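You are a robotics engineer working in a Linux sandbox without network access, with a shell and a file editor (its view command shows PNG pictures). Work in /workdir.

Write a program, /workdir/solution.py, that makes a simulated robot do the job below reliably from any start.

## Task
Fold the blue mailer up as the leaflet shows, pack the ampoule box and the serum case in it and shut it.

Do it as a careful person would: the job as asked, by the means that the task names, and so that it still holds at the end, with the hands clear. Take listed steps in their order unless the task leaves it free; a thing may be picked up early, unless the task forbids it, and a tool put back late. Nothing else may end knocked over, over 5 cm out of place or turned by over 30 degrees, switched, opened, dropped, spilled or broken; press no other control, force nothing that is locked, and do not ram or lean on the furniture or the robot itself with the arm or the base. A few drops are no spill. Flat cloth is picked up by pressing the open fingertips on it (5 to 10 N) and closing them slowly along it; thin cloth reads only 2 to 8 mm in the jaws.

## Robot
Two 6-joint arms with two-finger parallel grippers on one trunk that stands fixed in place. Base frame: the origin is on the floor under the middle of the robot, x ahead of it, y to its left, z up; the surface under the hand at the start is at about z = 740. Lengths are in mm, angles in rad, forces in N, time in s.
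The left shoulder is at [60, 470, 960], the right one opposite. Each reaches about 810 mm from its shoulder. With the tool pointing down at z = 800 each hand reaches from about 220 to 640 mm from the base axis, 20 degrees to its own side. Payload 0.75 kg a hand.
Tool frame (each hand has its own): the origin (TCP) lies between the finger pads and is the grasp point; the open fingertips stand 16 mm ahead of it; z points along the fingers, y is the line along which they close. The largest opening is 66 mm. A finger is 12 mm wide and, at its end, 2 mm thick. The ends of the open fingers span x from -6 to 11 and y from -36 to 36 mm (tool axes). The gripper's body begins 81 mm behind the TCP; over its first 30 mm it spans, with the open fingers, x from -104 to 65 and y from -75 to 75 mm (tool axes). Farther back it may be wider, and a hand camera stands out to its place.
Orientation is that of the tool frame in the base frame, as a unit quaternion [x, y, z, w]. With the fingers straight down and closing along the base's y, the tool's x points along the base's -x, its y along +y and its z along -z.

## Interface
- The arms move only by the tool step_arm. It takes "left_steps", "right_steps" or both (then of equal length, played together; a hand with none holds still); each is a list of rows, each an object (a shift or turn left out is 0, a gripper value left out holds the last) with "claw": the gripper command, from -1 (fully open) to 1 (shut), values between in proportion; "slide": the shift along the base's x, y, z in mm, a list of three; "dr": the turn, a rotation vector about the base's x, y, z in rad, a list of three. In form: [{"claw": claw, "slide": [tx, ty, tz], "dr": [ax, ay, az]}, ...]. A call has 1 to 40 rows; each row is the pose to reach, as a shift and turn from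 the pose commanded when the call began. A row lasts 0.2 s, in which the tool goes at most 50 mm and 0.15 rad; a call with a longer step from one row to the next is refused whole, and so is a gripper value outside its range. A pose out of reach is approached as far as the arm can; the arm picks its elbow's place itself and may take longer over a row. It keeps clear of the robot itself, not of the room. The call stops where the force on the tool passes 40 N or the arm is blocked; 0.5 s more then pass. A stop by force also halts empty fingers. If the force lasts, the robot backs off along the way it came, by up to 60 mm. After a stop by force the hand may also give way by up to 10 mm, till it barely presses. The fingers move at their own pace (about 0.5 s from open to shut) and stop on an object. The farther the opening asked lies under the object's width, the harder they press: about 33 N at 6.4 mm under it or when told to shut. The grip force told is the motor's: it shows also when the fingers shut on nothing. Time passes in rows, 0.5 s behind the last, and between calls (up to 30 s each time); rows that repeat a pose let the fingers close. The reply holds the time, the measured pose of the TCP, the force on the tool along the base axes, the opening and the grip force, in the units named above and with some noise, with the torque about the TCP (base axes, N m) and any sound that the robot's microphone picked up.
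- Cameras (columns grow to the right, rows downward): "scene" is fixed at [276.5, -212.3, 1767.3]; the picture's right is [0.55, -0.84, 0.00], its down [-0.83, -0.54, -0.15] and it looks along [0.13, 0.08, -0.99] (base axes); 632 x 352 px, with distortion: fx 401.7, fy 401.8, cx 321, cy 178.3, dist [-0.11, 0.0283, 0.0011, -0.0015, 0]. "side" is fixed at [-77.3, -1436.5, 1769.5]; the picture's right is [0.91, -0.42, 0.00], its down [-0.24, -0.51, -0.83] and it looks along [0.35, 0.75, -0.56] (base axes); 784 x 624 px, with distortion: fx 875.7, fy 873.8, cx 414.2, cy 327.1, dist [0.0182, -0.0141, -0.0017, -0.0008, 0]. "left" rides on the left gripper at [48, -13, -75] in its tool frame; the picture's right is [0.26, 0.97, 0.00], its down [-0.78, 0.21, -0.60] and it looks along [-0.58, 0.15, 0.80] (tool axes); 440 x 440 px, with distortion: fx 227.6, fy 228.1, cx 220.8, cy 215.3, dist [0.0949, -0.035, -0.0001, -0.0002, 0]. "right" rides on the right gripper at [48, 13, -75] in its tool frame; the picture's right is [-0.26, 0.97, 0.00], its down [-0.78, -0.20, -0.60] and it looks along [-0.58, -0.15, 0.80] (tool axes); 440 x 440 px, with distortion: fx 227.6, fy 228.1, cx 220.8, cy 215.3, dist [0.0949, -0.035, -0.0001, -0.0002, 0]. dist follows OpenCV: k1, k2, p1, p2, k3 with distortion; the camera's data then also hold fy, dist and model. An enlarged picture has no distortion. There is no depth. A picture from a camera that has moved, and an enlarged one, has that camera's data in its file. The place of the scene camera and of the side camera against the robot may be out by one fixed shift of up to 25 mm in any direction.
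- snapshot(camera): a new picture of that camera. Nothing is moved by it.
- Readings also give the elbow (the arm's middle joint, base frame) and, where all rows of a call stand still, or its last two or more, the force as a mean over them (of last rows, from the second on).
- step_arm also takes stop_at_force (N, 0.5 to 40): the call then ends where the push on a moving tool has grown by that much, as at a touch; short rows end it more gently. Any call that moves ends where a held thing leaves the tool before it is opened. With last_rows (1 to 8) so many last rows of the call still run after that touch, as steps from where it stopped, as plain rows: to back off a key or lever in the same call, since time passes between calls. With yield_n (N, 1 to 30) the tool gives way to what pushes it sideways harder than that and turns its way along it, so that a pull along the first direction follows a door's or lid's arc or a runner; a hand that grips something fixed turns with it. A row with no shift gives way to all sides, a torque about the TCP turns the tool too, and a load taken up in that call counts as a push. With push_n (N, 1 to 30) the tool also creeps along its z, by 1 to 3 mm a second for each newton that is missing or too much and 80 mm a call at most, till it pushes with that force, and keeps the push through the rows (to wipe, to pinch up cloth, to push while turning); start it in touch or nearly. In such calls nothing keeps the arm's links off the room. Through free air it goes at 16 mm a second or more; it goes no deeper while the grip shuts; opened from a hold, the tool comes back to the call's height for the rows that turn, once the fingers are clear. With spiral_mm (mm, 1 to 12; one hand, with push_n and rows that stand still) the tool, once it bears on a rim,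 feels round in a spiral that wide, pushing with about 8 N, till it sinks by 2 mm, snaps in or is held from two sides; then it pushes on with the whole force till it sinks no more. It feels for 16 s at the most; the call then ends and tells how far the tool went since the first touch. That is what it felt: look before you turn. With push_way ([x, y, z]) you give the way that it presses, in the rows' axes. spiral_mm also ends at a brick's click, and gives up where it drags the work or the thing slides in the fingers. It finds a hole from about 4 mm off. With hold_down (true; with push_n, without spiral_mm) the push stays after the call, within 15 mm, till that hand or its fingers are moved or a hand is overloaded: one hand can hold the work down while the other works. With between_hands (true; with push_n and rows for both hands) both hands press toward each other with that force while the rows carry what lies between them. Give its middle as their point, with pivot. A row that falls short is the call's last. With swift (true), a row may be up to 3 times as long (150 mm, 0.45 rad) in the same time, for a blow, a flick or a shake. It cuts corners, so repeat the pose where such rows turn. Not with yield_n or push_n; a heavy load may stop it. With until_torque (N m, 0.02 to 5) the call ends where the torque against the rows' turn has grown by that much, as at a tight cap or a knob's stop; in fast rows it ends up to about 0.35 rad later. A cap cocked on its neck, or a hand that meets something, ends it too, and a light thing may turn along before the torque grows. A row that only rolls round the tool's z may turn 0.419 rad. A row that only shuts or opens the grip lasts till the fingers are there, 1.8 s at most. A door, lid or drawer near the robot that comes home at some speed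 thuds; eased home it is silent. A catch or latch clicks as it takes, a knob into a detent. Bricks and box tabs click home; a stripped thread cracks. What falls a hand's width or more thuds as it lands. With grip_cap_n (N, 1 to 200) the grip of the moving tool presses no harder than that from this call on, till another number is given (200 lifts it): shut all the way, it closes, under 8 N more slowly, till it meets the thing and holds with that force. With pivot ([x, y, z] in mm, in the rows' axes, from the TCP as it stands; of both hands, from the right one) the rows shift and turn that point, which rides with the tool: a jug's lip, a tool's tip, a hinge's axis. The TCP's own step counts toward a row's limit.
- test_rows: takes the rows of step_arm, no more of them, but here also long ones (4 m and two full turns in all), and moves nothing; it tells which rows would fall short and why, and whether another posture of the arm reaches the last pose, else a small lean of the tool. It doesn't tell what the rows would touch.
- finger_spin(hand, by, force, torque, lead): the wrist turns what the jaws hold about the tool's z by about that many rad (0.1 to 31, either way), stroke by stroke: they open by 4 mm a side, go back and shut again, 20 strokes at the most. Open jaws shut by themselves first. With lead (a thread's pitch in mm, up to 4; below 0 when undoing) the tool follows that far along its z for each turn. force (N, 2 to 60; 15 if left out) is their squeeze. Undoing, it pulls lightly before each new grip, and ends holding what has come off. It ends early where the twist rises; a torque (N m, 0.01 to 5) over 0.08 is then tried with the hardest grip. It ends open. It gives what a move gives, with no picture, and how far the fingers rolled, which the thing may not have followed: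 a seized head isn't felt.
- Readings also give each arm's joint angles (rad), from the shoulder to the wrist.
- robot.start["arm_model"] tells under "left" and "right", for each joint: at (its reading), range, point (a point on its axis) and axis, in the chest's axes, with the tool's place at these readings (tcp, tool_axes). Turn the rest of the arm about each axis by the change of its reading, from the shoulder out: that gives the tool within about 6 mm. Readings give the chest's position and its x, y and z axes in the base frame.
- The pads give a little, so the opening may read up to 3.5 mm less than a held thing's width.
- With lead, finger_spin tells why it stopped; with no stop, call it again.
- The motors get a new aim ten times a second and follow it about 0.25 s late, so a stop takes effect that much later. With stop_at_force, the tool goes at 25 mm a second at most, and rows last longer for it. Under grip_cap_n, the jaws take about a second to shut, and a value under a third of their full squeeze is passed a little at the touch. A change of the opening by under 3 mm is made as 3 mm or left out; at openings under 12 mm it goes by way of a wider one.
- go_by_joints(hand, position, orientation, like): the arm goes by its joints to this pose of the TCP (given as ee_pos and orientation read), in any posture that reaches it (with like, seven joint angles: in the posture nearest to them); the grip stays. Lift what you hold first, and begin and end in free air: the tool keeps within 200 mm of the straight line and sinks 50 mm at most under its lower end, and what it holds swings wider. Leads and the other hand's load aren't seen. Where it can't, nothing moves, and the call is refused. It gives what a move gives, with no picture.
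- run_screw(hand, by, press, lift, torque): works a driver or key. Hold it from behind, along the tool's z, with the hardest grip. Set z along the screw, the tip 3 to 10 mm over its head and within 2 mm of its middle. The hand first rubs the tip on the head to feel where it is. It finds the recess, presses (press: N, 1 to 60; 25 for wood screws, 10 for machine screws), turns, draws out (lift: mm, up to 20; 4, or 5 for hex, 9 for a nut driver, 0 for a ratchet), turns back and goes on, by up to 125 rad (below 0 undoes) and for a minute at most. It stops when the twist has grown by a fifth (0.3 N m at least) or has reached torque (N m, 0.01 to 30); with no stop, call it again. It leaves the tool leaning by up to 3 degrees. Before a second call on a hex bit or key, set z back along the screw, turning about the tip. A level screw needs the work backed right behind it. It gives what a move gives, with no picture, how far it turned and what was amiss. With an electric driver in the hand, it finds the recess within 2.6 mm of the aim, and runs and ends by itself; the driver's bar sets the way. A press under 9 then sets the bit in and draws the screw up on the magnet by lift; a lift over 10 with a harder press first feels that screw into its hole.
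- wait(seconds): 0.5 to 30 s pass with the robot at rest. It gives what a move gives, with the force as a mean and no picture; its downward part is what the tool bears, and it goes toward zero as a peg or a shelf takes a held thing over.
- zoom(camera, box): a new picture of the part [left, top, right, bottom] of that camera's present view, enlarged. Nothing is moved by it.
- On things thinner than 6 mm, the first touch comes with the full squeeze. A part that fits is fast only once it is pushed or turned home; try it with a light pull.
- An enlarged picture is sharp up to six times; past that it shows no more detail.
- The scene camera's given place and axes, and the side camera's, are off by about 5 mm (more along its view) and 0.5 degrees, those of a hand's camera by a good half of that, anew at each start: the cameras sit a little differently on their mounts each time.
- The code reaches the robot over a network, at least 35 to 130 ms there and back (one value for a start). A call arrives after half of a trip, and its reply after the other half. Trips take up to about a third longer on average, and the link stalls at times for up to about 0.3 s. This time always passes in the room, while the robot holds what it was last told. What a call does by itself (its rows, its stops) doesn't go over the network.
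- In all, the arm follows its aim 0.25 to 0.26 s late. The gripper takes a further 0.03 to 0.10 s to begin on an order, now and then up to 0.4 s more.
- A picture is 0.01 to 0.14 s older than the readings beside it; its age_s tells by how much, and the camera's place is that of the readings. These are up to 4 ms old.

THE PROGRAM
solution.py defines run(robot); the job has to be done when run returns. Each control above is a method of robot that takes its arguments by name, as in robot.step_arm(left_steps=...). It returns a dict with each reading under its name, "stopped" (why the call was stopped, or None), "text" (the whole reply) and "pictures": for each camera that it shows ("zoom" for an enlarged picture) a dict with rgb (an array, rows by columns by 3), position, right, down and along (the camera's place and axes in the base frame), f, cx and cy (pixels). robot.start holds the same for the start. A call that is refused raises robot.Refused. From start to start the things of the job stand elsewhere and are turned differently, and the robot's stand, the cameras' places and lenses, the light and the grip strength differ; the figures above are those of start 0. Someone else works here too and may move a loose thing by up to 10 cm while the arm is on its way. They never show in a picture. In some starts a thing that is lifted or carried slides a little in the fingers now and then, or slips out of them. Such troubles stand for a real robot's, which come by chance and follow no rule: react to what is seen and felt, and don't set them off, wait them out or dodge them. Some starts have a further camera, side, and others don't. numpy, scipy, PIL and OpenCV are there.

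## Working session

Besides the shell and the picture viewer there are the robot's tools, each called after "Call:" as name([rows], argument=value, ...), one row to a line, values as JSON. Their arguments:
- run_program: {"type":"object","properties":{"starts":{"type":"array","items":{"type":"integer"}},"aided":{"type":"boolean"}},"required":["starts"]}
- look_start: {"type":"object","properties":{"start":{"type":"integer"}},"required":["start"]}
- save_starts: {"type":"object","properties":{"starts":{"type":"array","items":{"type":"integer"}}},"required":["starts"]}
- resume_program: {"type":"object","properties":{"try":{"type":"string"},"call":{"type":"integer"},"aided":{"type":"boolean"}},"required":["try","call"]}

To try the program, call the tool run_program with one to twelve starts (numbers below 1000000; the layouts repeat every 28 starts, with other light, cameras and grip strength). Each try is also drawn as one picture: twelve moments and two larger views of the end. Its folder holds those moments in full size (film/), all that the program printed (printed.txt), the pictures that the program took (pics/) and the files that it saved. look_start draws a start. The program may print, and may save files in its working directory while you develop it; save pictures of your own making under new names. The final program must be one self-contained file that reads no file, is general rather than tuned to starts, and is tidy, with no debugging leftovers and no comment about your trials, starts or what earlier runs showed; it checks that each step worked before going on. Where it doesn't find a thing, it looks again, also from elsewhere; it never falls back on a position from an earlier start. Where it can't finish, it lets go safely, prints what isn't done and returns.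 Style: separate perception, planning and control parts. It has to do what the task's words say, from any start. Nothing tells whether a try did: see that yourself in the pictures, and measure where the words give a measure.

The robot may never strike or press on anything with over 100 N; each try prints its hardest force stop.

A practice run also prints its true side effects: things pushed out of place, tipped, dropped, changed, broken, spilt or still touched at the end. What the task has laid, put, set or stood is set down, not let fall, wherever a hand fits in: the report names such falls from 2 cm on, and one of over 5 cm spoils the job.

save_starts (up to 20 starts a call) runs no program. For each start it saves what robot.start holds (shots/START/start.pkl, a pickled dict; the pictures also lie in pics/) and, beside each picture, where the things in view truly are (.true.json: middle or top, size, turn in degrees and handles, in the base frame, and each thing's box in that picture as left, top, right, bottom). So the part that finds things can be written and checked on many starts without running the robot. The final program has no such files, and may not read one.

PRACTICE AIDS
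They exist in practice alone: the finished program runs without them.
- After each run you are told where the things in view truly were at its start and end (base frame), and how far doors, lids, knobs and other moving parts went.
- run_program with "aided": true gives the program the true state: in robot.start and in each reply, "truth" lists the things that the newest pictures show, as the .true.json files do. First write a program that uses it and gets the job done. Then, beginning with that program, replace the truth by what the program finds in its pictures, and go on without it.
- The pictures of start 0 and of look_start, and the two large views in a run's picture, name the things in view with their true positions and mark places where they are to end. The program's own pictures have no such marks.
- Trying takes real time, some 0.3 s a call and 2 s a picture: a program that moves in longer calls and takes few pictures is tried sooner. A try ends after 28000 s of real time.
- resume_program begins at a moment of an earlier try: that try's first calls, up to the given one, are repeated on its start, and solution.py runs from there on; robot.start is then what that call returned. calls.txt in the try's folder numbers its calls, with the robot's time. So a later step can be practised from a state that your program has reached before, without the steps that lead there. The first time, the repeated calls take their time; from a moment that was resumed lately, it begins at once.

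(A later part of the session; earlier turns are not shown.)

```bash
cd /workdir/dev; cat base.py model.py plan.py rig.py
```

```text
import itertools
import math
import numpy as np
import cv2
from scipy.spatial.transform import Rotation as Rot
from scipy.optimize import least_squares

HANDS = ('left', 'right')
SIDE = {'left': 1.0, 'right': -1.0}
UP = np.array([0.0, 0.0, 1.0])
DOWN_R = np.diag([-1.0, 1.0, -1.0])
rad, deg = math.radians, math.degrees


def unit(v):
    v = np.asarray(v, float)
    return v / np.linalg.norm(v)


def spin(vector):
    return cv2.Rodrigues(np.array(vector, float))[0]


def rot(axis, angle):
    return spin(unit(axis) * angle)


def rotvec(R):
    return Rot.from_matrix(R).as_rotvec()


def frame(R=None, p=None):
    T = np.eye(4)
    if R is not None:
        T[:3, :3] = R
    if p is not None:
        T[:3, 3] = p
    return T


def inv(T):
    return frame(T[:3, :3].T, -T[:3, :3].T @ T[:3, 3])


def apply(T, pts):
    return np.asarray(pts, float) @ T[:3, :3].T + T[:3, 3]


def shifted(T, d):
    return frame(T[:3, :3], T[:3, 3] + np.asarray(d, float))


def turn_about(point, axis, angle):
    R = rot(axis, angle)
    point = np.asarray(point, float)
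    return frame(R, point - R @ point)


def nudge(x):
    return frame(spin(x[3:6]), x[:3])


def blend(A, B, t):
    R = spin(rotvec(B[:3, :3] @ A[:3, :3].T) * t) @ A[:3, :3]
    return frame(R, A[:3, 3] + t * (B[:3, 3] - A[:3, 3]))


def gap(A, B):
    return np.linalg.norm(A[:3, 3] - B[:3, 3]), np.linalg.norm(rotvec(A[:3, :3] @ B[:3, :3].T))


def axes(z, y):
    """Tool rotation with the fingers along z, closing as nearly as possible along y."""
    z = unit(z)
    x = unit(np.cross(y, z))
    return np.column_stack([x, np.cross(z, x), z])


def wrap(a):
    return (a + math.pi) % (2 * math.pi) - math.pi


class Kinematics:
    """Closed-form model of one arm: yaw, two pitches and a spherical wrist."""
    LOW = np.array([-3.054, -1.815, 0.035, -3.054, -1.832, -3.054])
    HIGH = np.array([3.054, 1.221, 3.106, 3.054, 2.199, 3.054])
    TO_TOOL = np.array([[0.0, 0, 1], [0, 1, 0], [-1, 0, 0]])

    def __init__(self, hand, shoulder=None):
        self.sign = np.array([-SIDE[hand], 1, 1, -SIDE[hand], 1, -SIDE[hand]])
        self.shoulder = np.array([60.0, 470.0 * SIDE[hand], 960.0]) if shoulder is None else np.array(shoulder)
        self.upper, self.bend, self.fore, self.tool = math.hypot(60, 300), math.atan2(60, 300), 300.0, 199.7

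    def links(self, q):
        a = q * self.sign
        R1 = rot(UP, a[0])
        elbow = self.shoulder + R1 @ rot([0, 1, 0], a[1] + self.bend) @ [0, 0, self.upper]
        R3 = R1 @ rot([0, 1, 0], a[1] + a[2] - math.pi / 2)
        wrist = elbow + R3[:, 0] * self.fore
        R = R3 @ rot([1, 0, 0], a[3]) @ rot([0, 1, 0], a[4]) @ rot([1, 0, 0], a[5]) @ self.TO_TOOL
        return elbow, wrist, frame(R, wrist + R[:, 2] * self.tool)

    def forward(self, q):
        return self.links(q)[2]

    def solutions(self, T):
        w = T[:3, 3] - T[:3, 2] * self.tool - self.shoulder
        r, d = math.hypot(w[0], w[1]), np.linalg.norm(w)
        if d >= self.upper + self.fore - 0.5 or d < 60:
            return []
        lift = math.acos((self.upper ** 2 + d * d - self.fore ** 2) / (2 * self.upper * d))
        knee = math.acos((self.upper ** 2 + self.fore ** 2 - d * d) / (2 * self.upper * self.fore))
        a0 = math.atan2(w[1], w[0])
        a1 = math.atan2(r, w[2]) - lift - self.bend
        a2 = math.pi - knee + self.bend
        M = (rot(UP, a0) @ rot([0, 1, 0], a1 + a2 - math.pi / 2)).T @ T[:3, :3] @ self.TO_TOOL.T
        out = []
        for s in (1, -1):
            a4 = s * math.acos(np.clip(M[0, 0], -1, 1))
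            a3 = math.atan2(s * M[1, 0], -s * M[2, 0])
            a5 = math.atan2(s * M[0, 1], s * M[0, 2])
            out.append(np.array([a0, a1, a2, a3, a4, a5]) * self.sign)
        return out

    def torques(self, q, force):
        """Joint torques (N m) that make the fingertips exert the force."""
        tips = np.array([apply(self.forward(q + d), [0, 0, 16]) for d in np.vstack([np.zeros(6), np.eye(6) * 1e-4])])
        return (tips[1:] - tips[0]) @ force * 10

    def margin(self, q):
        return float(np.min(np.minimum(q - self.LOW, self.HIGH - q)))

    def follow(self, q, poses):
        """Joint path along the poses from q; None where it leaves the reach or jumps."""
        out = []
        for T in poses:
            found = [q + wrap(s - q) for s in self.solutions(T)]
            if not found:
                return None
            q = min(found, key=lambda s: np.abs(s - q).sum())
            out.append(q)
        return np.array(out)


ARMS = {h: Kinematics(h) for h in HANDS}


TABLE_Z = 740.0
BOARD = 3.0
BLUE, CUT, CLEAR = 0, 1, 2


class Panel:
    """One stiff panel of the blank, in the flat blank's frame: X to the right, Y towards the lid, Z up."""

    def __init__(self, parent, hinge, outward, outline, holes=()):
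        self.parent, self.outward = parent, np.array([*outward, 0.0])
        self.hinge = np.array([*hinge, BOARD / 2])
        self.axis = np.cross(self.outward, UP)
        self.rings = [np.array(r, float) for r in (outline, *holes)]
        self.corner = self.rings[0].min(0) - 2
        self.mask = np.zeros((np.ptp(self.rings[0], axis=0)[::-1] * 4 + 16).astype(int), np.uint8)
        for k, ring in enumerate(self.rings):
            cv2.fillPoly(self.mask, [np.round(((ring - self.corner) * 4 - 0.5) * 16).astype(np.int32)], int(k == 0), shift=4)
        self.away = cv2.distanceTransform(1 - self.mask, cv2.DIST_L2, 5) / 4
        points, tangents = [], []
        for ring in self.rings:
            for a, b in zip(ring, np.roll(ring, -1, 0)):
                n = int(np.linalg.norm(b - a) / 4)
                for t in (np.arange(n) + 0.5) / max(n, 1):
                    for z in (0.0, BOARD):
                        points.append([*(a + t * (b - a)), z])
                        tangents.append([*unit(b - a), 0.0])
        self.points, self.tangents = np.array(points), np.array(tangents)

    def covers(self, xy):
        i = np.clip(((xy - self.corner) * 4), 0, np.array(self.mask.shape[::-1]) - 1).astype(int)
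        return self.mask[i[:, 1], i[:, 0]] > 0

    def distance(self, pts):
        at = (pts[:, :2] - self.corner) * 4
        i = np.clip(at, 0, np.array(self.mask.shape[::-1]) - 1).astype(int)
        aside = self.away[i[:, 1], i[:, 0]] + np.maximum(np.linalg.norm(at - i, axis=1) - 1.5, 0) / 4
        return np.hypot(aside, np.maximum(np.abs(pts[:, 2] - BOARD / 2) - BOARD / 2, 0))


def build_blank():
    def both(half):
        return half + [(-x, y) for x, y in half[::-1]]

    def flip(points, sx, sy=1):
        return [(sx * x, sy * y) for x, y in points]

    slot = [(85.1, 18.7), (89.6, 18.7), (89.6, 43.6), (85.1, 43.6)]
    ear = [(90, 62.6), (143, 62.9), (145.9, 65.9), (145.9, 102.6), (121.5, 116.6), (90, 118.7)]
    wing = [(82, 123.6), (90.2, 124.7), (101.1, 131.2), (112, 141.6), (123.5, 156), (134.8, 172.7), (134.8, 211), (82, 229.9)]
    tab = [(221.6, 18.9), (224.8, 21.5), (224.8, 40.7), (221.6, 43.3)]
    panels = {
        'base': Panel(None, (0, 0), (1, 0), both([(93.2, -59.0), (93.2, 59.0)]), [flip(slot, a, b) for a in (1, -1) for b in (1, -1)]),
        'front': Panel('base', (0, -59.0), (0, -1), both([(91.3, -59.0), (91.3, -120.9), (11, -120.9), (9.5, -115.4), (5.5, -111.4), (0.1, -110)])),
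        'back': Panel('base', (0, 59.0), (0, 1), both([(91.3, 59.0), (91.3, 121.1)])),
        'lid': Panel('back', (0, 120.0), (0, 1), both([(83.3, 120.0), (83.3, 236.2)])),
        'tuck': Panel('lid', (0, 234.9), (0, 1), both([(78, 234.9), (77.9, 267.2), (76.5, 276.1), (71.6, 284.1), (63.8, 289.3), (55, 291)]))}
    for hand in HANDS:
        s = -SIDE[hand]
        panels[hand + ' front ear'] = Panel('front', (s * 89.8, 0), (s, 0), flip(ear, s, -1))
        panels[hand + ' back ear'] = Panel('back', (s * 89.8, 0), (s, 0), flip(ear, s))
        panels[hand + ' wing'] = Panel('lid', (s * 81.6, 0), (s, 0), flip(wing, s))
        panels[hand + ' outer'] = Panel('base', (s * 93.2, 0), (s, 0), flip([(93.2, -60.7), (156.1, -60.7), (156.1, 60.7), (93.2, 60.7)], s))
        panels[hand + ' top'] = Panel(hand + ' outer', (s * 154.4, 0), (s, 0), flip([(154.4, -56.6), (161.1, -56.6), (161.1, 56.6), (154.4, 56.6)], s))
        panels[hand + ' inner'] = Panel(hand + ' top', (s * 161.1, 0), (s, 0),
                                        flip([(161.1, -56.5), (221.6, -53.5)] + flip(tab, 1, -1)[::-1] + tab + [(221.6, 53.5), (161.1, 56.5)], s))
    return panels


PANELS = build_blank()
NAMES = list(PANELS)
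EDGE_PANEL = np.concatenate([[i] * len(p.points) for i, p in enumerate(PANELS.values())])
EDGE_POINT = np.vstack([p.points for p in PANELS.values()])
EDGE_TANGENT = np.vstack([p.tangents for p in PANELS.values()])


class Mailer:
    """Where the mailer lies (T) and how far each crease is folded (degrees, 0 is flat)."""

    def __init__(self, T, angles=None):
        self.T = T
        self.angles = dict(angles or {n: 0.0 for n in PANELS})

    def folded(self, changes):
        return Mailer(self.T, {**self.angles, **changes})

    def moved(self, x):
        return Mailer(self.T @ nudge([x[0], x[1], 0, 0, 0, x[2]]), self.angles)

    def frames(self):
        out = {}
        for name, p in PANELS.items():
            out[name] = self.T if p.parent is None else out[p.parent] @ turn_about(p.hinge, p.axis, rad(self.angles[name]))
        return out

    def cast(self, eye, rays):
        """What each ray from the eye meets first (BLUE, CUT or CLEAR), and at what multiple of its length."""
        kind, depth = np.full(len(rays), CLEAR), np.full(len(rays), np.inf)
        for name, T in self.frames().items():
            o, d = apply(inv(T), eye), rays @ T[:3, :3]
            dz = np.where(np.abs(d[:, 2]) < 1e-6, 1e-6, d[:, 2])
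            for k, z in enumerate(np.linspace(BOARD, 0, 4)[::1 if o[2] > BOARD / 2 else -1]):
                t = (z - o[2]) / dz
                hit = (t > 0) & (t < depth) & PANELS[name].covers(o[:2] + d[:, :2] * t[:, None])
                kind[hit], depth[hit] = (CUT if k else BLUE), t[hit]
        return kind, depth


def shell(near, far, pitch=11.0):
    """Points on the sides and ends of a tapered block between two rectangles (x0, x1, y0, y1, z)."""
    near, far, out = np.array(near, float), np.array(far, float), []
    layers = math.ceil(abs(near[4] - far[4]) / pitch) + 1
    for k, t in enumerate(np.linspace(0, 1, layers)):
        x0, x1, y0, y1, z = near + t * (far - near)
        xs, ys = (np.linspace(a, b, math.ceil(abs(b - a) / pitch) + 1) for a, b in ((x0, x1), (y0, y1)))
        out += [(x, y, z) for x in xs for y in ys if k in (0, layers - 1) or x in (x0, x1) or y in (y0, y1)]
    return np.array(out)


FINGER = np.vstack([shell((-3, 8, 0, 2, 16), (-23, 25, 5, 26, -32), 7.0), shell((-26, 27, 6, 26, -39), (-31, 31, 7, 26, -52)), shell((-31, 31, 7, 26, -62), (-25, 25, 7, 26, -80))])
BODY = np.vstack([shell((-25, 25, -75, 75, -81), (-25, 25, -75, 75, -111)), shell((-104, -25, -25, 25, -81), (-104, -25, -25, 25, -135)),
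                  shell((25, 65, -25, 25, -72), (25, 65, -25, 25, -100)), shell((-35, 35, -35, 35, -111), (-35, 35, -35, 35, -220), 16.0)])


def hull(opening):
    finger = FINGER + [0, opening / 2, 0]
    return np.vstack([finger, finger * [1, -1, 1], BODY])


def posture(h, T, near):
    """The joint angles for a pose that lie nearest to the given ones, or None."""
    found = [q for q in ARMS[h].solutions(T) if ARMS[h].margin(q) > 0.08]
    return min(found, key=lambda q: np.abs(q - near).sum() + 4 * (q[4] < 0)) if found else None


def ease(h, poses, near):
    """How freely the arm follows the poses: 1 or more where it stays clear of its full stretch, joint limits and straight wrist."""
    arm, first = ARMS[h], posture(h, poses[0], near)
    path = None if first is None else arm.follow(first, poses)
    if path is None:
        return -1.0
    return min(min((arm.upper + arm.fore - np.linalg.norm(arm.links(q)[1] - arm.shoulder)) / 20, arm.margin(q) / 0.15, abs(q[4]) / 0.4) for q in path)


def joint_line(a, b, step=0.07):
    n = max(1, math.ceil(np.max(np.abs(b - a) * [1, 1, 1, 0.6, 0.6, 0.55]) / step))
    return a + (b - a) * (np.arange(1, n + 1) / n)[:, None]


def survey_postures(h, mailer, start, count=8):
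    """Postures, as unlike each other as may be, in which the hand's camera looks at the flat blank."""
    arm, found = ARMS[h], []
    for X, Y, heading, tilt, roll in itertools.product((20, 130), (-20, 70), range(0, 360, 60), (10, 40), range(0, 360, 45)):
        R = rot(UP, rad(heading)) @ rot([0, 1, 0], rad(tilt)) @ DOWN_R @ rot(UP, rad(roll))
        along = R @ [-0.58, 0.15 * SIDE[h], 0.8]
        T = frame(R, apply(mailer.T, [-SIDE[h] * X, Y, 0]) + along / along[2] * 190 - R @ [48, -13 * SIDE[h], -75])
        if along[2] < -0.78 and T[2, 3] > TABLE_Z + 90 and 290 < T[0, 3] < 500:
            found += [q for q in arm.solutions(T) if arm.margin(q) > 0.2 and q[4] > 0.45 and abs(q[3]) < 1.3 and abs(q[5]) < 2.4]
    found, chosen = np.array(found), [start]
    for _ in range(count):
        chosen.append(found[np.argmax(np.min([np.linalg.norm((found - q) * [2, 1, 1, 1.5, 1.5, 0.6], axis=1) for q in chosen], axis=0))])
    return sorted(chosen[1:], key=lambda q: q[5] * np.sign(chosen[1][5] - start[5]))


class Unreachable(Exception):
    pass


def line(A, B, step=30.0, turn=0.12):
    d, a = gap(A, B)
    n = max(1, math.ceil(d / step), math.ceil(a / turn))
    return [blend(A, B, (i + 1) / n) for i in range(n)]


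def polyline(A, poses, step=30.0, turn=0.12):
    out = []
    for B in poses:
        out += line(A, B, step, turn)
        A = B
    return out


class Rig:
    """Both arms, moved in true coordinates.  aim: joint readings wanted; cmd: pose commanded, which leads the aim by sag and friction."""
    FRICTION = np.array([2.5, 18.0, 9.0, 4.0, 4.0, 4.0]) / 1000
    STIFFNESS = np.array([130.0, 250.0, 300.0, 50.0, 80.0, 10.0])
    SAG = np.array([0.0, -22.0, -3.0, 0.0, 0.0, 0.0]) / 1000

    def __init__(self, robot):
        self.robot = robot
        self.now = robot.start
        self.sight = Sight()
        self.cmd = {h: self.read_pose(h) for h in HANDS}
        self.aim = {h: self.read_joints(h) for h in HANDS}
        self.bias = {h: self.SAG.copy() for h in HANDS}
        self.way = {h: np.zeros(6) for h in HANDS}
        self.grey = {}

    def read_pose(self, h):
        return frame(Rot.from_quat(self.now[h + '_orientation']).as_matrix(), self.now[h + '_ee_pos'])

    def read_joints(self, h):
        return np.delete(np.array(self.now[h + '_joint angles']), 2)

    def joints(self, h):
        return self.aim[h] + self.sight.offset[h]

    def pose(self, h):
        return ARMS[h].forward(self.read_joints(h) + self.sight.offset[h])

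    def target(self, h):
        return ARMS[h].forward(self.joints(h))

    def force(self, h):
        return np.array(self.now.get(h + '_mean force', self.now[h + '_wrist_force']))

    def joint_rows(self, h, path, claw=None):
        """Rows (readings aimed at, friction state, pose to command, claw) that take the arm along a path of true joint angles."""
        out, last, way = [], self.aim[h], self.way[h]
        for i, q in enumerate(path - self.sight.offset[h]):
            way = np.clip(way + (q - last) / 0.002, -1, 1)
            out.append((q, way, ARMS[h].forward(q + self.bias[h] + way * self.FRICTION), claw[i] if isinstance(claw, list) else claw))
            last = q
        return out

    def rows(self, h, poses, claw=None, push=None):
        """Rows along the poses; push is the force (one, or one for each pose) that the fingertips are to exert there."""
        path = ARMS[h].follow(self.joints(h), poses)
        if path is None or min(ARMS[h].margin(q) for q in path) < 0.01:
            raise Unreachable('%s hand' % h)
        if push is not None:
            path = path + [ARMS[h].torques(q, F) / self.STIFFNESS for q, F in zip(path, np.broadcast_to(push, (len(path), 3)))]
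        return self.joint_rows(h, path, claw)

    def play(self, plans, **opts):
        n = max(len(p) for p in plans.values())
        plans = {h: p + [p[-1]] * (n - len(p)) for h, p in plans.items()}
        last, fine = dict(self.cmd), {h: [] for h in plans}
        for i in range(n):
            parts = max(len(line(last[h], p[i][2], 49.0, 0.148)) for h, p in plans.items())
            for h, p in plans.items():
                fine[h] += [(p[i][0], p[i][1], blend(last[h], p[i][2], (k + 1) / parts), p[i][3]) for k in range(parts)]
                last[h] = p[i][2]
        for i in range(0, len(next(iter(fine.values()))), 40):
            args = {}
            for h, p in fine.items():
                args[h + '_steps'] = [dict(slide=(T[:3, 3] - self.cmd[h][:3, 3]).tolist(), dr=rotvec(T[:3, :3] @ self.cmd[h][:3, :3].T).tolist(), **({} if claw is None else {'claw': float(claw)})) for _, _, T, claw in p[i:i + 40]]
            self.now = self.robot.step_arm(**args, **opts)
            for h, p in fine.items():
                self.aim[h], self.way[h], self.cmd[h], _ = p[i:i + 40][-1]
            if self.now['stopped']:
                for h in fine:
                    self.aim[h], self.cmd[h] = self.read_joints(h), self.read_pose(h)
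                return self.now['stopped']

    def plan(self, h, poses, step=30.0, turn=0.12, claw=None):
        return self.rows(h, polyline(self.target(h), poses if isinstance(poses, list) else [poses], step, turn), claw)

    def move(self, h, poses, step=30.0, turn=0.12, claw=None, hold=0, **opts):
        p = self.plan(h, poses, step, turn, claw)
        return self.play({h: p + [p[-1]] * hold}, **opts)

    def learn(self, h, gain=0.7):
        """After a move through free air: take what is left of the joint error into the bias."""
        self.bias[h] = np.clip(self.bias[h] + gain * (self.aim[h] - self.read_joints(h)), -0.06, 0.06)

    def jump(self, h, q):
        """Goes by the joints to the true joint angles q."""
        q = q - self.sight.offset[h]
        T = ARMS[h].forward(q)
        self.now = self.robot.go_by_joints(hand=h, position=T[:3, 3].tolist(), orientation=Rot.from_matrix(T[:3, :3]).as_quat().tolist(),
                                           like=np.insert(q, 2, 0.0).tolist())
        self.cmd[h], self.aim[h] = T, self.read_joints(h)

    def view(self, name, around=None):
        """A new picture; for the scene camera, enlarged around the given points."""
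        if around is None:
            cam = Camera(self.robot.snapshot(camera=name)['pictures'][name])
        else:
            cam = self.zoom(name, around)
        if name not in self.grey:
            self.grey[name] = table_colour(cam)
        return View(name, cam, self.grey[name], self.read_joints(name) if name in HANDS else None)

    def zoom(self, name, pts):
        cam = self.fixed[name]
        px = cam.project(pts)
        H, W = cam.rgb.shape[:2]
        lo, hi = px.min(0), px.max(0)
        box = [int(max(0, lo[0])), int(max(0, lo[1])), int(min(W, hi[0] + 1)), int(min(H, hi[1] + 1))]
        return Camera(self.robot.zoom(camera=name, box=box)['pictures']['zoom'])
```

```bash
cd /workdir/dev; cat dbg.py lib1.py; cat e30.py e28.py; cat mk.py dry.py last.sh
```

```text
import pickle, base64, sys, traceback
np.set_printoptions(precision=1, suppress=True, linewidth=200)
TRUTH = {}
FILM = []
CALLS = []
MARKS = {}
class Spy:
    def __init__(self, robot):
        self._r = robot; self.start = robot.start; self.Refused = robot.Refused
        self.n = RESUME['n'] if RESUME else 0
    def __getattr__(self, name):
        def call(**k):
            self.n += 1
            r = getattr(self._r, name)(**k)
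            for t in r.get('truth', []): TRUTH[t['name'].replace('blue mailer ', '')] = t
            if r.get('stopped'): print('   STOPPED call', self.n, r['stopped'][:250], r['left_wrist_force'], r['right_wrist_force'])
            if 'sound' in r.get('text', '').lower() or 'click' in r.get('text', '').lower(): print('   SOUND call', self.n, extra(r)[:200])
            return r
        return call
def make_rig(robot):
    rig = Rig(robot)
    rig.fixed = {k: Camera(robot.start['pictures'][k] if k in robot.start['pictures'] else robot.snapshot(camera=k)['pictures'][k]) for k in ('scene', 'side')}
    for t in robot.start.get('truth', []): TRUTH[t['name'].replace('blue mailer ', '')] = t
    if RESUME:
        d = pickle.loads(RESUME['rig']); rig.sight.offset, rig.sight.mount = d.pop('offset'), d.pop('mount'); rig.sight.mailer = Mailer(*d.pop('mailer'))
        rig.__dict__.update(d)
    return rig
def mark(rig, tag, **extra):
    rig.now = rig.robot.wait(seconds=0.5)
    MARKS[tag] = dict(n=rig.robot.n, rig=pickle.dumps(dict({k: v for k, v in rig.__dict__.items() if k not in ('robot', 'now', 'sight', 'fixed')}, offset=rig.sight.offset, mount=rig.sight.mount, mailer=(rig.sight.mailer.T, rig.sight.mailer.angles))), extra=extra)
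    dump('marks', MARKS); print('MARK', tag, rig.robot.n)
def true_frame(rig):
    t = TRUTH['blue mailer']
    return frame(rot(UP, rad(t['yaw'])), [t['centre'][0], t['centre'][1], 740.0])
def short(n):
    return ''.join(w[0] for w in n.split()).upper()
def state(rig, tag='', snap=True):
    th = {}
    for cam in (('scene', 'side', 'right', 'left') if snap else ()):
        th.update({t['name'].replace('blue mailer ', ''): t for t in rig.robot.snapshot(camera=cam).get('truth', [])})
    if not snap: th = {t['name'].replace('blue mailer ', ''): t for t in rig.now.get('truth', [])}
    s = ' '.join('%s=%d' % (short(n), round(t['now'])) for n, t in sorted(th.items()) if 'now' in t and abs(t['now']) >= 1)
    m = th.get('blue mailer')
    rig.th = {**getattr(rig, 'th', {}), **{n: t['now'] for n, t in th.items() if 'now' in t}}
    print('[%s] t=%.0f' % (tag, rig.now['time']), (m['centre'], m['yaw'], m['tilt']) if m else '', s)
def arm(rig, h, tag=''):
    T = rig.pose(h)
    print('  %s %s p' % (tag, h), T[:3, 3], 'err', T[:3, 3] - rig.target(h)[:3, 3], 'rot', np.degrees(rotvec(T[:3, :3] @ rig.target(h)[:3, :3].T)), 'F', rig.force(h), 'op', rig.now[h + '_opening'], rig.now['stopped'] or '', extra(rig.now))
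def extra(r):
    keep = [l for l in r['text'].split('\n') if not any(l.startswith(k) for k in ('time', 'left_', 'right_', 'chest', 'left joints', 'right joints'))]
    return ' | '.join(keep)
def dump(name, obj):
    pickle.dump(obj, open(name + '.pkl', 'wb'))
def camdict(c):
    return dict(rgb=c.rgb, T=c.T, K=c.K, dist=c.dist)
def run(robot):
    f = open('log.txt', 'w'); old = sys.stdout; sys.stdout = f
    try:
        main(Spy(robot))
    except Exception:
        traceback.print_exc(file=f); print('EXC', traceback.format_exc()[-300:], file=old)
    finally:
        sys.stdout = old; f.close()
def at_tip(tip, R, opening=0.0, finger=0):
    return frame(R, np.asarray(tip, float) - R @ [2.5, finger * (opening / 2 + 1), 16])
def tip_of(T, opening=0.0, finger=0):
    return apply(T, [2.5, finger * (opening / 2 + 1), 16])
def lean(d, a):
    return -UP * math.cos(rad(a)) + unit(d) * math.sin(rad(a))
def film(rgb, tag):
    im = cv2.resize(np.ascontiguousarray(rgb[:, :, ::-1]), (int(320 * rgb.shape[1] / rgb.shape[0]), 320), interpolation=cv2.INTER_AREA)
    x = max(0, (im.shape[1] - 400) // 2); im = np.ascontiguousarray(im[:, x:x + 400]); im = np.pad(im, ((0, 0), (0, 400 - im.shape[1]), (0, 0)))
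    cv2.putText(im, tag, (5, 20), 0, 0.6, (0, 255, 255), 2); FILM.append(im)
    ims = FILM + [0 * im] * (-len(FILM) % 4)
    cv2.imwrite('sheet.png', np.vstack([np.hstack(ims[i:i + 4]) for i in range(0, len(ims), 4)]))
def look(rig, p, w=200, tag='', cam='side'):
    if cam in HANDS:
        z = rig.view(cam).cam
    else:
        c = rig.fixed[cam]
        z = rig.zoom(cam, [p + c.T[:3, 0] * w * a * 0.8 * c.rgb.shape[1] / c.rgb.shape[0] + c.T[:3, 1] * w * b * 0.8 for a in (-1, 1) for b in (-1, 1)])
    film(z.rgb, tag)
    return z

def rep(rig, h, tag='', y=0):
    M = rig.sight.mailer.T
    print(' ', tag, h[0], 'tip', apply(inv(M) @ rig.pose(h), [2.5, y, 16]), 'aim', apply(inv(M) @ rig.target(h), [2.5, y, 16]), 'F', M[:3,:3].T @ rig.force(h), 'q %.2f %.2f %.2f' % tuple(rig.joints(h)[3:]), 'op', rig.now[h + '_opening'], rig.now['stopped'] or '', extra(rig.now))
def setup(rig):
    S = rig.sight
    state(rig); S.mailer = Mailer(true_frame(rig))
    park = {h: posture(h, frame(DOWN_R, [330, SIDE[h] * 430, 1020]), np.array([0, 0, 1.5, 0, 1.3, 0])) for h in HANDS}
    for h in HANDS: rig.jump(h, park[h])
    views = [rig.view('scene', apply(S.mailer.T, [[x, y, 0] for x in (-240, 240) for y in (-130, 300)]))]
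    E = []
    for h in HANDS:
        for q in survey_postures(h, S.mailer, park[h]):
            rig.play({h: rig.joint_rows(h, joint_line(rig.joints(h), q))}); E.append((rig.read_joints(h) - rig.aim[h]) * 1000); rig.learn(h, 0.3)
            views.append(rig.view(h))
        rig.play({h: rig.joint_rows(h, joint_line(rig.joints(h), park[h]))})
    print('joint err', np.mean(E, 0), np.std(E, 0))
    c = S.calibrate(views, [36, 28, 20, 14, 10, 6, 4, 3, 3])
    print((c[:, 1] / c[:, 0]).min(), S.mailer.T[:2, 3], {h: S.offset[h] * 1000 for h in HANDS}, {n: v[:3] for n, v in S.mount.items()})
def tool(rig, tip, d, y, side=0):
    R = axes(d, y)
    return rig.sight.mailer.T @ frame(R, np.asarray(tip, float) - R @ [2.5, side, 16])
def dirn(az, tilt):
    """fingers pointing to azimuth az (mailer frame), tilted from straight down"""
    return np.array([math.cos(rad(az)) * math.sin(rad(tilt)), math.sin(rad(az)) * math.sin(rad(tilt)), -math.cos(rad(tilt))])
def goto(rig, h, T, claw=None):
    q = posture(h, T, rig.joints(h) * [1, 1, 1, 0.5, 1, 0.5])
    if q is None: raise Unreachable(h)
    A = rig.target(h)
    for up in (0, 40, 80, 120):
        a, b = posture(h, shifted(A, UP * up), rig.joints(h)), posture(h, shifted(T, UP * up), q)
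        if a is None or b is None: break
        path = np.vstack([joint_line(rig.joints(h), a), joint_line(a, b), joint_line(b, q)])
        low = [apply(ARMS[h].forward(p), hull(66))[:, 2].min() for p in path]
        if min(low) > min(low[0], low[-1], 820) - 3: break
    rig.play({h: rig.joint_rows(h, path, claw)}); rig.learn(h, 0.5)
NEAR = np.array([0, 0, 1.5, 0, 1.0, 0])
def hold(rig, h, X, Y, az=None, tilts=(5, 12, 20, 28, 36), F=14, roll=0, also=()):
    az = (30 if h == 'left' else 150) if az is None else az
    C = [tool(rig, [X, Y, 3 + 6 * math.sin(rad(t))], dirn(az, t), rot(dirn(az, t), rad(roll)) @ [math.cos(rad(az + 90)), math.sin(rad(az + 90)), 0]) for t in tilts]
    T = max(C, key=lambda T: min(1, ease(h, [T] + [D @ T for D in also], NEAR)))
    goto(rig, h, shifted(T, -T[:3, 2] * 90), claw=1)
    rig.move(h, shifted(T, 12 * UP), 20); rig.learn(h)
    rig.play({h: rig.rows(h, [shifted(T, 6 * UP), T, T, T, T], push=np.outer([0, 0, 0.3, 0.7, 1], -UP * F))}); rep(rig, h, 'hold')
    return T
def release(rig, h, back=90):
    T = rig.pose(h)
    rig.move(h, [shifted(T, 10 * UP), shifted(T, 10 * UP - back * T[:3, 2])], 20)
def see(rig, tag, p=(60, 40, 30), w=170, cam='side'):
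    look(rig, apply(rig.sight.mailer.T, p), w, tag, cam); state(rig, tag)
def around(m):
    F = m.frames(); P = np.vstack([apply(F[n], np.column_stack([p.rings[0], np.zeros(len(p.rings[0]))])) for n, p in PANELS.items()])
    return np.vstack([P + d for d in ([20, 20, 0], [-20, -20, 0], [20, -20, 0], [-20, 20, 0])])
def track(rig, slack=5, loose={}, cams=('scene',), truth=True):
    S = rig.sight
    m = S.mailer.folded({n.replace(' wall top', ' top').replace(' wall', '').replace('lid wing', 'wing').replace(' flap', ''): a for n, a in rig.th.items()}) if truth else S.mailer
    views = [rig.view(c, around(m) if c == 'scene' else None) for c in cams]
    S.mailer, sd, cnt = S.refine(views, m, slack, loose, [20, 12, 6, 4, 3] if slack > 4 else [8, 4, 3])
    print('   track', S.mailer.T[:2, 3], 'yaw %.1f' % deg(math.atan2(S.mailer.T[1, 0], S.mailer.T[0, 0])), sum(cnt.values()), {short(n): (round(S.mailer.angles[n]), round(sd[n], 1)) for n in loose})
def slide(rig, x, y, yaw=-90, X=135, F=12):
    M0 = rig.sight.mailer.T; M1 = frame(rot(UP, rad(yaw)), [x, y, 740]); T = {}
    for h in HANDS:
        T[h] = hold(rig, h, -SIDE[h] * X, -10, F=F, also=[M1 @ inv(M0)])
    path = line(M0, M1, 10, 0.05)
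    rig.play({h: rig.rows(h, [M @ inv(M0) @ T[h] for M in path], push=-UP * F) for h in HANDS})
    rig.sight.mailer = Mailer(M1, rig.sight.mailer.angles)
    for h in HANDS: rep(rig, h, 'slid')
    for h in HANDS: release(rig, h)
def park(rig, h):
    goto(rig, h, frame(DOWN_R, [330, SIDE[h] * 380, 940]))

class Crease:
    """Geometry of a fold in the mailer's frame."""
    def __init__(self, rig, hinge, out, flip=1):
        self.rig, self.hinge, self.out, self.flip = rig, np.array(hinge, float), np.array(out, float), flip
        self.MR = rig.sight.mailer.T[:3, :3]
    def radial(self, a):
        return self.out * math.cos(rad(a)) + UP * math.sin(rad(a))
    def at(self, a, r, n=0):
        return self.hinge + self.radial(a) * r + self.radial(a - 90) * n
    def pose(self, tip, tilt, op=66):
        d = -self.out * math.sin(rad(tilt)) - UP * math.cos(rad(tilt))
        return tool(self.rig, tip, d, -self.out * self.flip, -op / 2 * self.flip)
def claw(op): return 1 - op / 33
def lift(rig, h, c, r, top=30, tilt=5, F=7, grip=0, come=True, away=True):
    P = lambda a, r, dz=0: c.pose(c.at(a, r) + UP * dz, tilt)
    if come:
        goto(rig, h, P(0, r + 15, 80), claw=-1)
    rig.move(h, P(0, r + 6, 10), 15); rig.learn(h)
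    rig.play({h: rig.rows(h, [P(0, r + 3, 4), P(0, r + 2, 0), P(0, r + 2, -1.5), P(0, r + 2, -1.5)], push=np.outer([0, 0, .5, 1], -UP * 4))}); rep(rig, h, 'down', -33 * c.flip)
    a0 = deg(grip / r); r0 = r * math.cos(rad(a0))
    rig.play({h: rig.rows(h, [P(0, r0 + 1, -1.5), P(0, r0, -1.5), P(0, r0, -1.5), P(0, r0, -1.5)], push=np.outer([0.3, 0.7, 1, 1], -c.MR @ c.out * F) - np.outer([.7, .4, .3, .2], UP * 4))}); rep(rig, h, 'in', -33 * c.flip)
    A = np.arange(a0, top + 1, 4)
    rig.play({h: rig.rows(h, [P(a, r, -grip) for a in A], push=[-c.MR @ c.radial(min(a, 20)) * F * np.interp(a, [35, 60], [1, 0.1]) for a in A])}); rep(rig, h, 'up', -33 * c.flip)
    state(rig, 'lifted')
    if away:
        rig.move(h, P(top, r + 20), 8); state(rig, 'rest')
def tipshot(rig, h, side, tag, w=40):
    c = rig.view(h).cam
    p = c.project(apply(rig.read_pose(h), [2.5, side * rig.now[h + '_opening'] / 2, 16]))[0]
    z = rig.robot.zoom(camera=h, box=[int(p[0] - w * 1.25), int(p[1] - w), int(p[0] + w * 1.25), int(p[1] + w)])
    film(z['pictures']['zoom']['rgb'], tag)
def pin(rig, h, X, Y, az, tilt, F=16, op=66):
    R = axes(dirn(az, tilt), [math.cos(rad(az + 90)), math.sin(rad(az + 90)), 0])
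    T = rig.sight.mailer.T @ frame(R, np.array([X, Y, 3.5]) - R @ [8, 0, 16])
    goto(rig, h, shifted(T, -T[:3, 2] * 40 + UP * 110), claw=claw(op))
    rig.move(h, shifted(T, 12 * UP), 20); rig.learn(h)
    rig.play({h: rig.rows(h, [shifted(T, 6 * UP), T, T, T, T], push=np.outer([0, 0, 0.3, 0.7, 1], -UP * F))}); rep(rig, h, 'pin')
    return T
def caplift(rig, h, c, r, cap=6, top=28, grip=0, come=True, tilt=5, shots=False):
    P = lambda a, r, dz=0: c.pose(c.at(a, r) + UP * dz, tilt)
    def tell(tag):
        rep(rig, h, tag, -c.flip * rig.now[h + '_opening'] / 2); print('    grip', rig.now[h + '_finger_force']); state(rig)
        if shots: tipshot(rig, h, -c.flip, tag)
    if come: goto(rig, h, P(0, r + 15, 80), claw=-1)
    rig.move(h, P(0, r + 6, 10), 15, claw=-1, hold=2); rig.learn(h)
    rig.play({h: rig.rows(h, [P(0, r + 4, 4), P(0, r + 4, 0), P(0, r + 4, -1.5), P(0, r + 4, -1.5)])}); rep(rig, h, 'down', -33 * c.flip)
    rig.play({h: rig.rows(h, [P(0, r + 4, -1.5)] * 3, claw=1)}, grip_cap_n=cap); tell('cap')
    a0 = deg(grip / r)
    for A in (np.arange(a0 + 2, a0 + 9, 2), np.arange(a0 + 10, top + 1, 3)):
        rig.play({h: rig.rows(h, [P(a, r + 4, -grip) for a in A])}); tell('%d' % A[-1])
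    return P
def chain(c, a1, b, rho, n=1.5):
    return c.at(a1, 61.2) + c.radial(a1 + b / 2) * 6.7 + c.radial(a1 + b) * rho + c.radial(a1 + b - 90) * n
def dense(keys, n=3):
    keys = np.array(keys, float); t = np.arange((len(keys) - 1) * n + 1) / n
    return np.column_stack([np.interp(t, np.arange(len(keys)), k) for k in keys.T])
def clear(m, T, op, skip=12):
    """nearest panels to the hand's parts (fingertips left out)"""
    fin = FINGER[FINGER[:, 2] < 16 - skip] + [0, op / 2, 0]
    out = []
    for part, P in (('+', fin), ('-', fin * [1, -1, 1]), ('body', BODY)):
        W = apply(T, P)
        d = {short(n): PANELS[n].distance(apply(inv(F), W)).min() for n, F in m.frames().items()}; d['table'] = W[:, 2].min() - 740
        out += ['%s:%s %.0f' % (part, k, v) for k, v in d.items() if v < (12 if part == 'body' else 5)]
    return ' '.join(out)
def orient(close, tilt, lean=0):
    """closing (+y) direction horizontal 'close'; fingers tilted towards +y by tilt, and towards tool +x by lean"""
    return axes(-UP, close) @ rot([1, 0, 0], -rad(tilt)) @ rot([0, 1, 0], rad(lean))
def put(rig, R, tip, side):
    return rig.sight.mailer.T @ frame(R, np.asarray(tip, float) - R @ [2.5, side, 16])
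def on(name, angles, p):
    return apply(Mailer(np.eye(4)).folded(angles).frames()[name], p)
def pin_auto(rig, h, X, Y, azs, F=15, op=66, tilts=(5, 12, 20, 28, 36, 44), D=None):
    def T(az, tilt):
        R = axes(dirn(az, tilt), [math.cos(rad(az + 90)), math.sin(rad(az + 90)), 0])
        return rig.sight.mailer.T @ frame(R, np.array([X, Y, 3.5]) - R @ [8, 0, 16])
    az, tilt = max(((a, t) for t in tilts for a in azs), key=lambda k: min(1, ease(h, [T(*k)] + ([] if D is None else [D @ T(*k)]), NEAR)))
    print('   pin az', az, 'tilt', tilt)
    return pin(rig, h, X, Y, az, tilt, F, op)
def edge_lift(rig, h, E, n, r, top=35, flip=1, come=True, name=None, lean=0):
    """E: edge point (table level), n: outward, r: distance from the hinge"""
    MR = rig.sight.mailer.T[:3, :3]; n = unit(n); E = np.array(E, float)
    R = orient(n * flip, -9 * flip, lean)
    P = lambda a, out, dz=0: put(rig, R, E + n * ((r + out) * math.cos(rad(a)) - r) + UP * (1.5 + dz + (r + out) * math.sin(rad(a))), 33 * flip)
    if come: goto(rig, h, P(0, 15, 80), claw=-1)
    for k in range(4):
        for cap, A in ((4, [2, 4]), (5, np.arange(3, top + 1, 4))):
            rig.move(h, P(0, 6, 10), 15, claw=-1, hold=2); rig.learn(h)
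            rig.play({h: rig.rows(h, [P(0, 4, 4), P(0, 4, 0), P(0, 4, -1.5), P(0, 4, -1.5)], push=np.outer([0, 0, .5, 1], -UP * 2))})
            rig.play({h: rig.rows(h, [P(0, 3, -1.5)] * 5, claw=claw(44), push=-MR @ n * 1.5 - UP * 3)}, grip_cap_n=cap); o0 = rig.now[h + '_opening']
            rig.play({h: rig.rows(h, [P(a, 2) for a in A], push=-MR @ n * 2.5)}); o1 = rig.now[h + '_opening']; state(rig, 'lift op %.1f -> %.1f' % (o0, o1))
            rig.move(h, P(A[-1], 10), 3, claw=-1, hold=2); state(rig, '   rest'); print('      ', rig.th.get(name))
        if rig.th[name] > 4: break
    rig.move(h, P(A[-1], 15, 30), grip_cap_n=200)
def lid_point(a, p, wing=0, lid=9):
    k = min(1, a / 12)
    return on('right wing', {'back': a, 'lid': lid * k, 'right wing': wing + 6 * k}, p)

def slerp(keys, a):
    """keys: [(a, R)]"""
    for (a0, R0), (a1, R1) in zip(keys, keys[1:]):
        if a <= a1 or a1 == keys[-1][0]:
            return blend(frame(R0), frame(R1), (a - a0) / (a1 - a0))[:3, :3]
R_W0 = axes(dirn(180, 55), [1, 0, 0]); R_W90 = axes(dirn(180, 45), [0, 1, 0])
WKEYS = [(0, R_W0), (15, rot([1, 0, 0], rad(15)) @ R_W0), (80, R_W90), (140, rot([1, 0, 0], rad(-5)) @ R_W90)]
def wingpose(rig, a):
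    return put(rig, slerp(WKEYS, a), on('lid', {'back': a, 'lid': min(8, a)}, [100, 192, -1]) + UP * max(0, 3.5 - a), 33)
def drag(rig, h, T, x, y, F=15):
    M0 = rig.sight.mailer.T; d = np.array([x, y, 740]) - M0[:3, 3]
    rig.play({h: rig.rows(h, line(T, shifted(T, d), 10), push=-UP * F + unit(d) * F * 0.45)})
    rig.play({h: rig.rows(h, [shifted(T, d)] * 2, push=-UP * F)})
    rig.sight.mailer = Mailer(shifted(M0, d), rig.sight.mailer.angles)
def angles(rig):
    return {n.replace(' wall top', ' top').replace(' wall', '').replace('lid wing', 'wing').replace(' flap', ''): a for n, a in rig.th.items()}
def main(robot):
    rig = make_rig(robot); fake = 'Fake' in globals()
    release(rig, 'left'); park(rig, 'left'); park(rig, 'right'); pin_base(rig, 'right'); fit(rig, {'back': 8, 'front': 8})
    fold_ears(rig, 'left'); fit(rig, {'back': 8, 'front': 8}); mark(rig, 'ears')
    if fake: rig.sight.mailer = rig.sight.mailer.folded({'left back ear': 75, 'left front ear': 75})
    for tag in cinch(rig, 'left'):
        rep(rig, 'left', tag); state(rig, tag)
    release(rig, 'right', 120); park(rig, 'right'); fit(rig, {'back': 8, 'front': 8}); mark(rig, 'g')
    if fake: rig.sight.mailer = rig.sight.mailer.folded({'back': 90, 'front': 90})
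    prefold(rig, 'right'); mark(rig, 'prefold')
def main(robot):
    rig = make_rig(robot); h = 'right'
    park(rig, h); release(rig, 'left'); press(rig, 'left', 76, 0, (0,), (33,), op=40); fit(rig, {'back': 8, 'front': 8})
    prefold(rig, h); mark(rig, 'prefold')
    s = Side(rig, h); B = s.Bp; shot = lambda t: see(rig, t, (90, 0, 45), 90)
    rig.move(h, [shifted(B(52, 59, 20, n=25), UP * 30), B(52, 59, 20, n=15)], 15, claw=-1); rig.learn(h)
    rig.move(h, [B(*k) for k in dense([(52, 59, 20), (60, 65, 20), (75, 80, 15), (90, 100, 10), (90, 120, 5)])], 15); rep(rig, h, 'B', 33); shot('B120')
    rig.move(h, [B(*k) for k in dense([(90, 120, 5), (90, 140, 0)])], 15); rep(rig, h, 'B', 33); shot('B140')
    rig.play({h: rig.rows(h, [B(90, 140, 0, o) for o in (60, 52, 45, 40)], claw=[claw(o) for o in (60, 52, 45, 40)])}); shot('40'); mark(rig, 'B')
    for o, z in ((32, 27), (24, 24), (17, 22), (12, 21), (8, 20), (3, 20)):
        rig.play({h: rig.rows(h, [s.pose([95.5, 0, z], 0, o / 2)] * 3, claw=claw(o))}); rep(rig, h, 'sq', -o / 2); print('   grip', rig.now['right_finger_force']); shot(str(o))
    rig.move(h, s.pose([95.5, 0, 20], 0, 4), claw=claw(40), hold=3); shot('open')
#!/usr/bin/env python3
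"""mk.py exp.py [run mark] : assemble solution.py for development"""
import sys,pickle,glob,py_compile
files=open('/workdir/dev/parts.txt').read().split()
src=''.join(open('/workdir/dev/'+f).read() for f in files)
res=None
if len(sys.argv)>2:
    d=glob.glob('/workdir/runs/%03d_*'%int(sys.argv[2]))[0]
    res=pickle.load(open(d+'/marks.pkl','rb'))[sys.argv[3]]
    print('try',d.split('/')[-1],'call',res['n'])
src+='\nimport pickle\nRESUME = pickle.loads(%r)\n'%pickle.dumps(res)
src+=open('/workdir/dev/dbg.py').read()+open('/workdir/dev/lib1.py').read()+open('/workdir/dev/job.py').read()+open('/workdir/dev/'+sys.argv[1]).read()
open('/workdir/solution.py','w').write(src); py_compile.compile('/workdir/solution.py',doraise=True); print('ok')
"""kinematic dry run of solution.py (needs a RESUME blob): reach, singularities, clearances"""
from scipy.spatial import cKDTree
exec(open('/workdir/solution.py').read())
class Fake:
    start = pickle.load(open('/workdir/shots/0/start.pkl', 'rb')); Refused = KeyError
    def wait(self, **k): return RIG.now
OPEN = {h: 66 for h in HANDS}; LOG = []
def sync(self):
    self.now = dict(self.now, stopped=None, text='')
    for h in HANDS: self.now[h + '_joint angles'] = np.insert(self.aim[h], 2, 0); self.now[h + '_opening'] = OPEN[h]
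def play(self, plans, **opts):
    n = max(len(p) for p in plans.values()); box = low = near = sing = marg = reach = stand = 999; step = 0
    for i in range(n):
        for h, p in plans.items():
            r = p[min(i, len(p) - 1)]; step = max(step, np.abs(r[0] - self.aim[h]).max()); self.aim[h], self.way[h], self.cmd[h] = r[:3]
            if r[3] is not None: OPEN[h] = 33 * (1 - r[3])
            sing = min(sing, abs(self.joints(h)[4])); marg = min(marg, ARMS[h].margin(self.joints(h))); reach = min(reach, 606 - np.linalg.norm(ARMS[h].links(self.joints(h))[1] - ARMS[h].shoulder))
        H = {h: apply(self.target(h), hull(OPEN[h])) for h in HANDS}
        for h in plans:
            low = min(low, apply(self.target(h), BODY)[:, 2].min() - 740); stand = min(stand, np.maximum(H[h][:, 0] - 185, H[h][:, 2] - 835).min())
        if any(f.name == 'goto' for f in traceback.extract_stack()):
            F = self.sight.mailer.frames()
            for h in plans: box = min(box, min(PANELS[k].distance(apply(inv(F[k]), H[h])).min() for k in F))
        near = min(near, cKDTree(H['left']).query(H['right'])[0].min())
    sync(self)
    bad = ['%s %.2f' % (k, v) for k, v, lim in (('body z', low, 15), ('hands', near, 35), ('box', box, 12), ('q4', sing, 0.25), ('limit', marg, 0.1), ('reach', reach, 12), ('stand', stand, 15), ('-step', -step, -0.2)) if v < lim]
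    if bad: print('   !!', list(plans), 'line', [f.lineno for f in traceback.extract_stack()[-4:-1] if f.filename == '<string>'], bad)
def jump(self, h, q): self.aim[h] = q - self.sight.offset[h]; sync(self)
Rig.play, Rig.jump = play, jump; Rig.STIFFNESS = Rig.STIFFNESS * 1e3
_make = make_rig
def make_rig(robot):
    global RIG
    RIG = _make(robot); RIG.th = Th(RIG.th); sync(RIG); return RIG
def nop(*a, **k): pass
class Th(dict):
    def __missing__(self, k): return 5.0
Rig.th = Th()
tipshot = see = state = look = dump = mark = track = nop
TRUTH['ampoule box'] = dict(centre=[359, 198], yaw=43); TRUTH['serum case'] = dict(centre=[412, -496], yaw=93)
def angles(rig): return Th(rig.sight.mailer.angles)
def rep(rig, h, tag='', y=0): print('  ', tag, h[0], 'q', np.round(rig.joints(h), 2).tolist())
main(Fake())
#!/bin/bash
cd /workdir; d=$(ls -d runs/* | tail -1); echo $d; sed "s/np.float64//g" $d/log.txt | cut -c1-260; if [ -f $d/sheet.png ]; then cp $d/sheet.png tmp/a.png; else python3 -c "
import cv2,numpy as np; cv2.imwrite('tmp/a.png',np.zeros((8,8,3),np.uint8))"; fi; true
```

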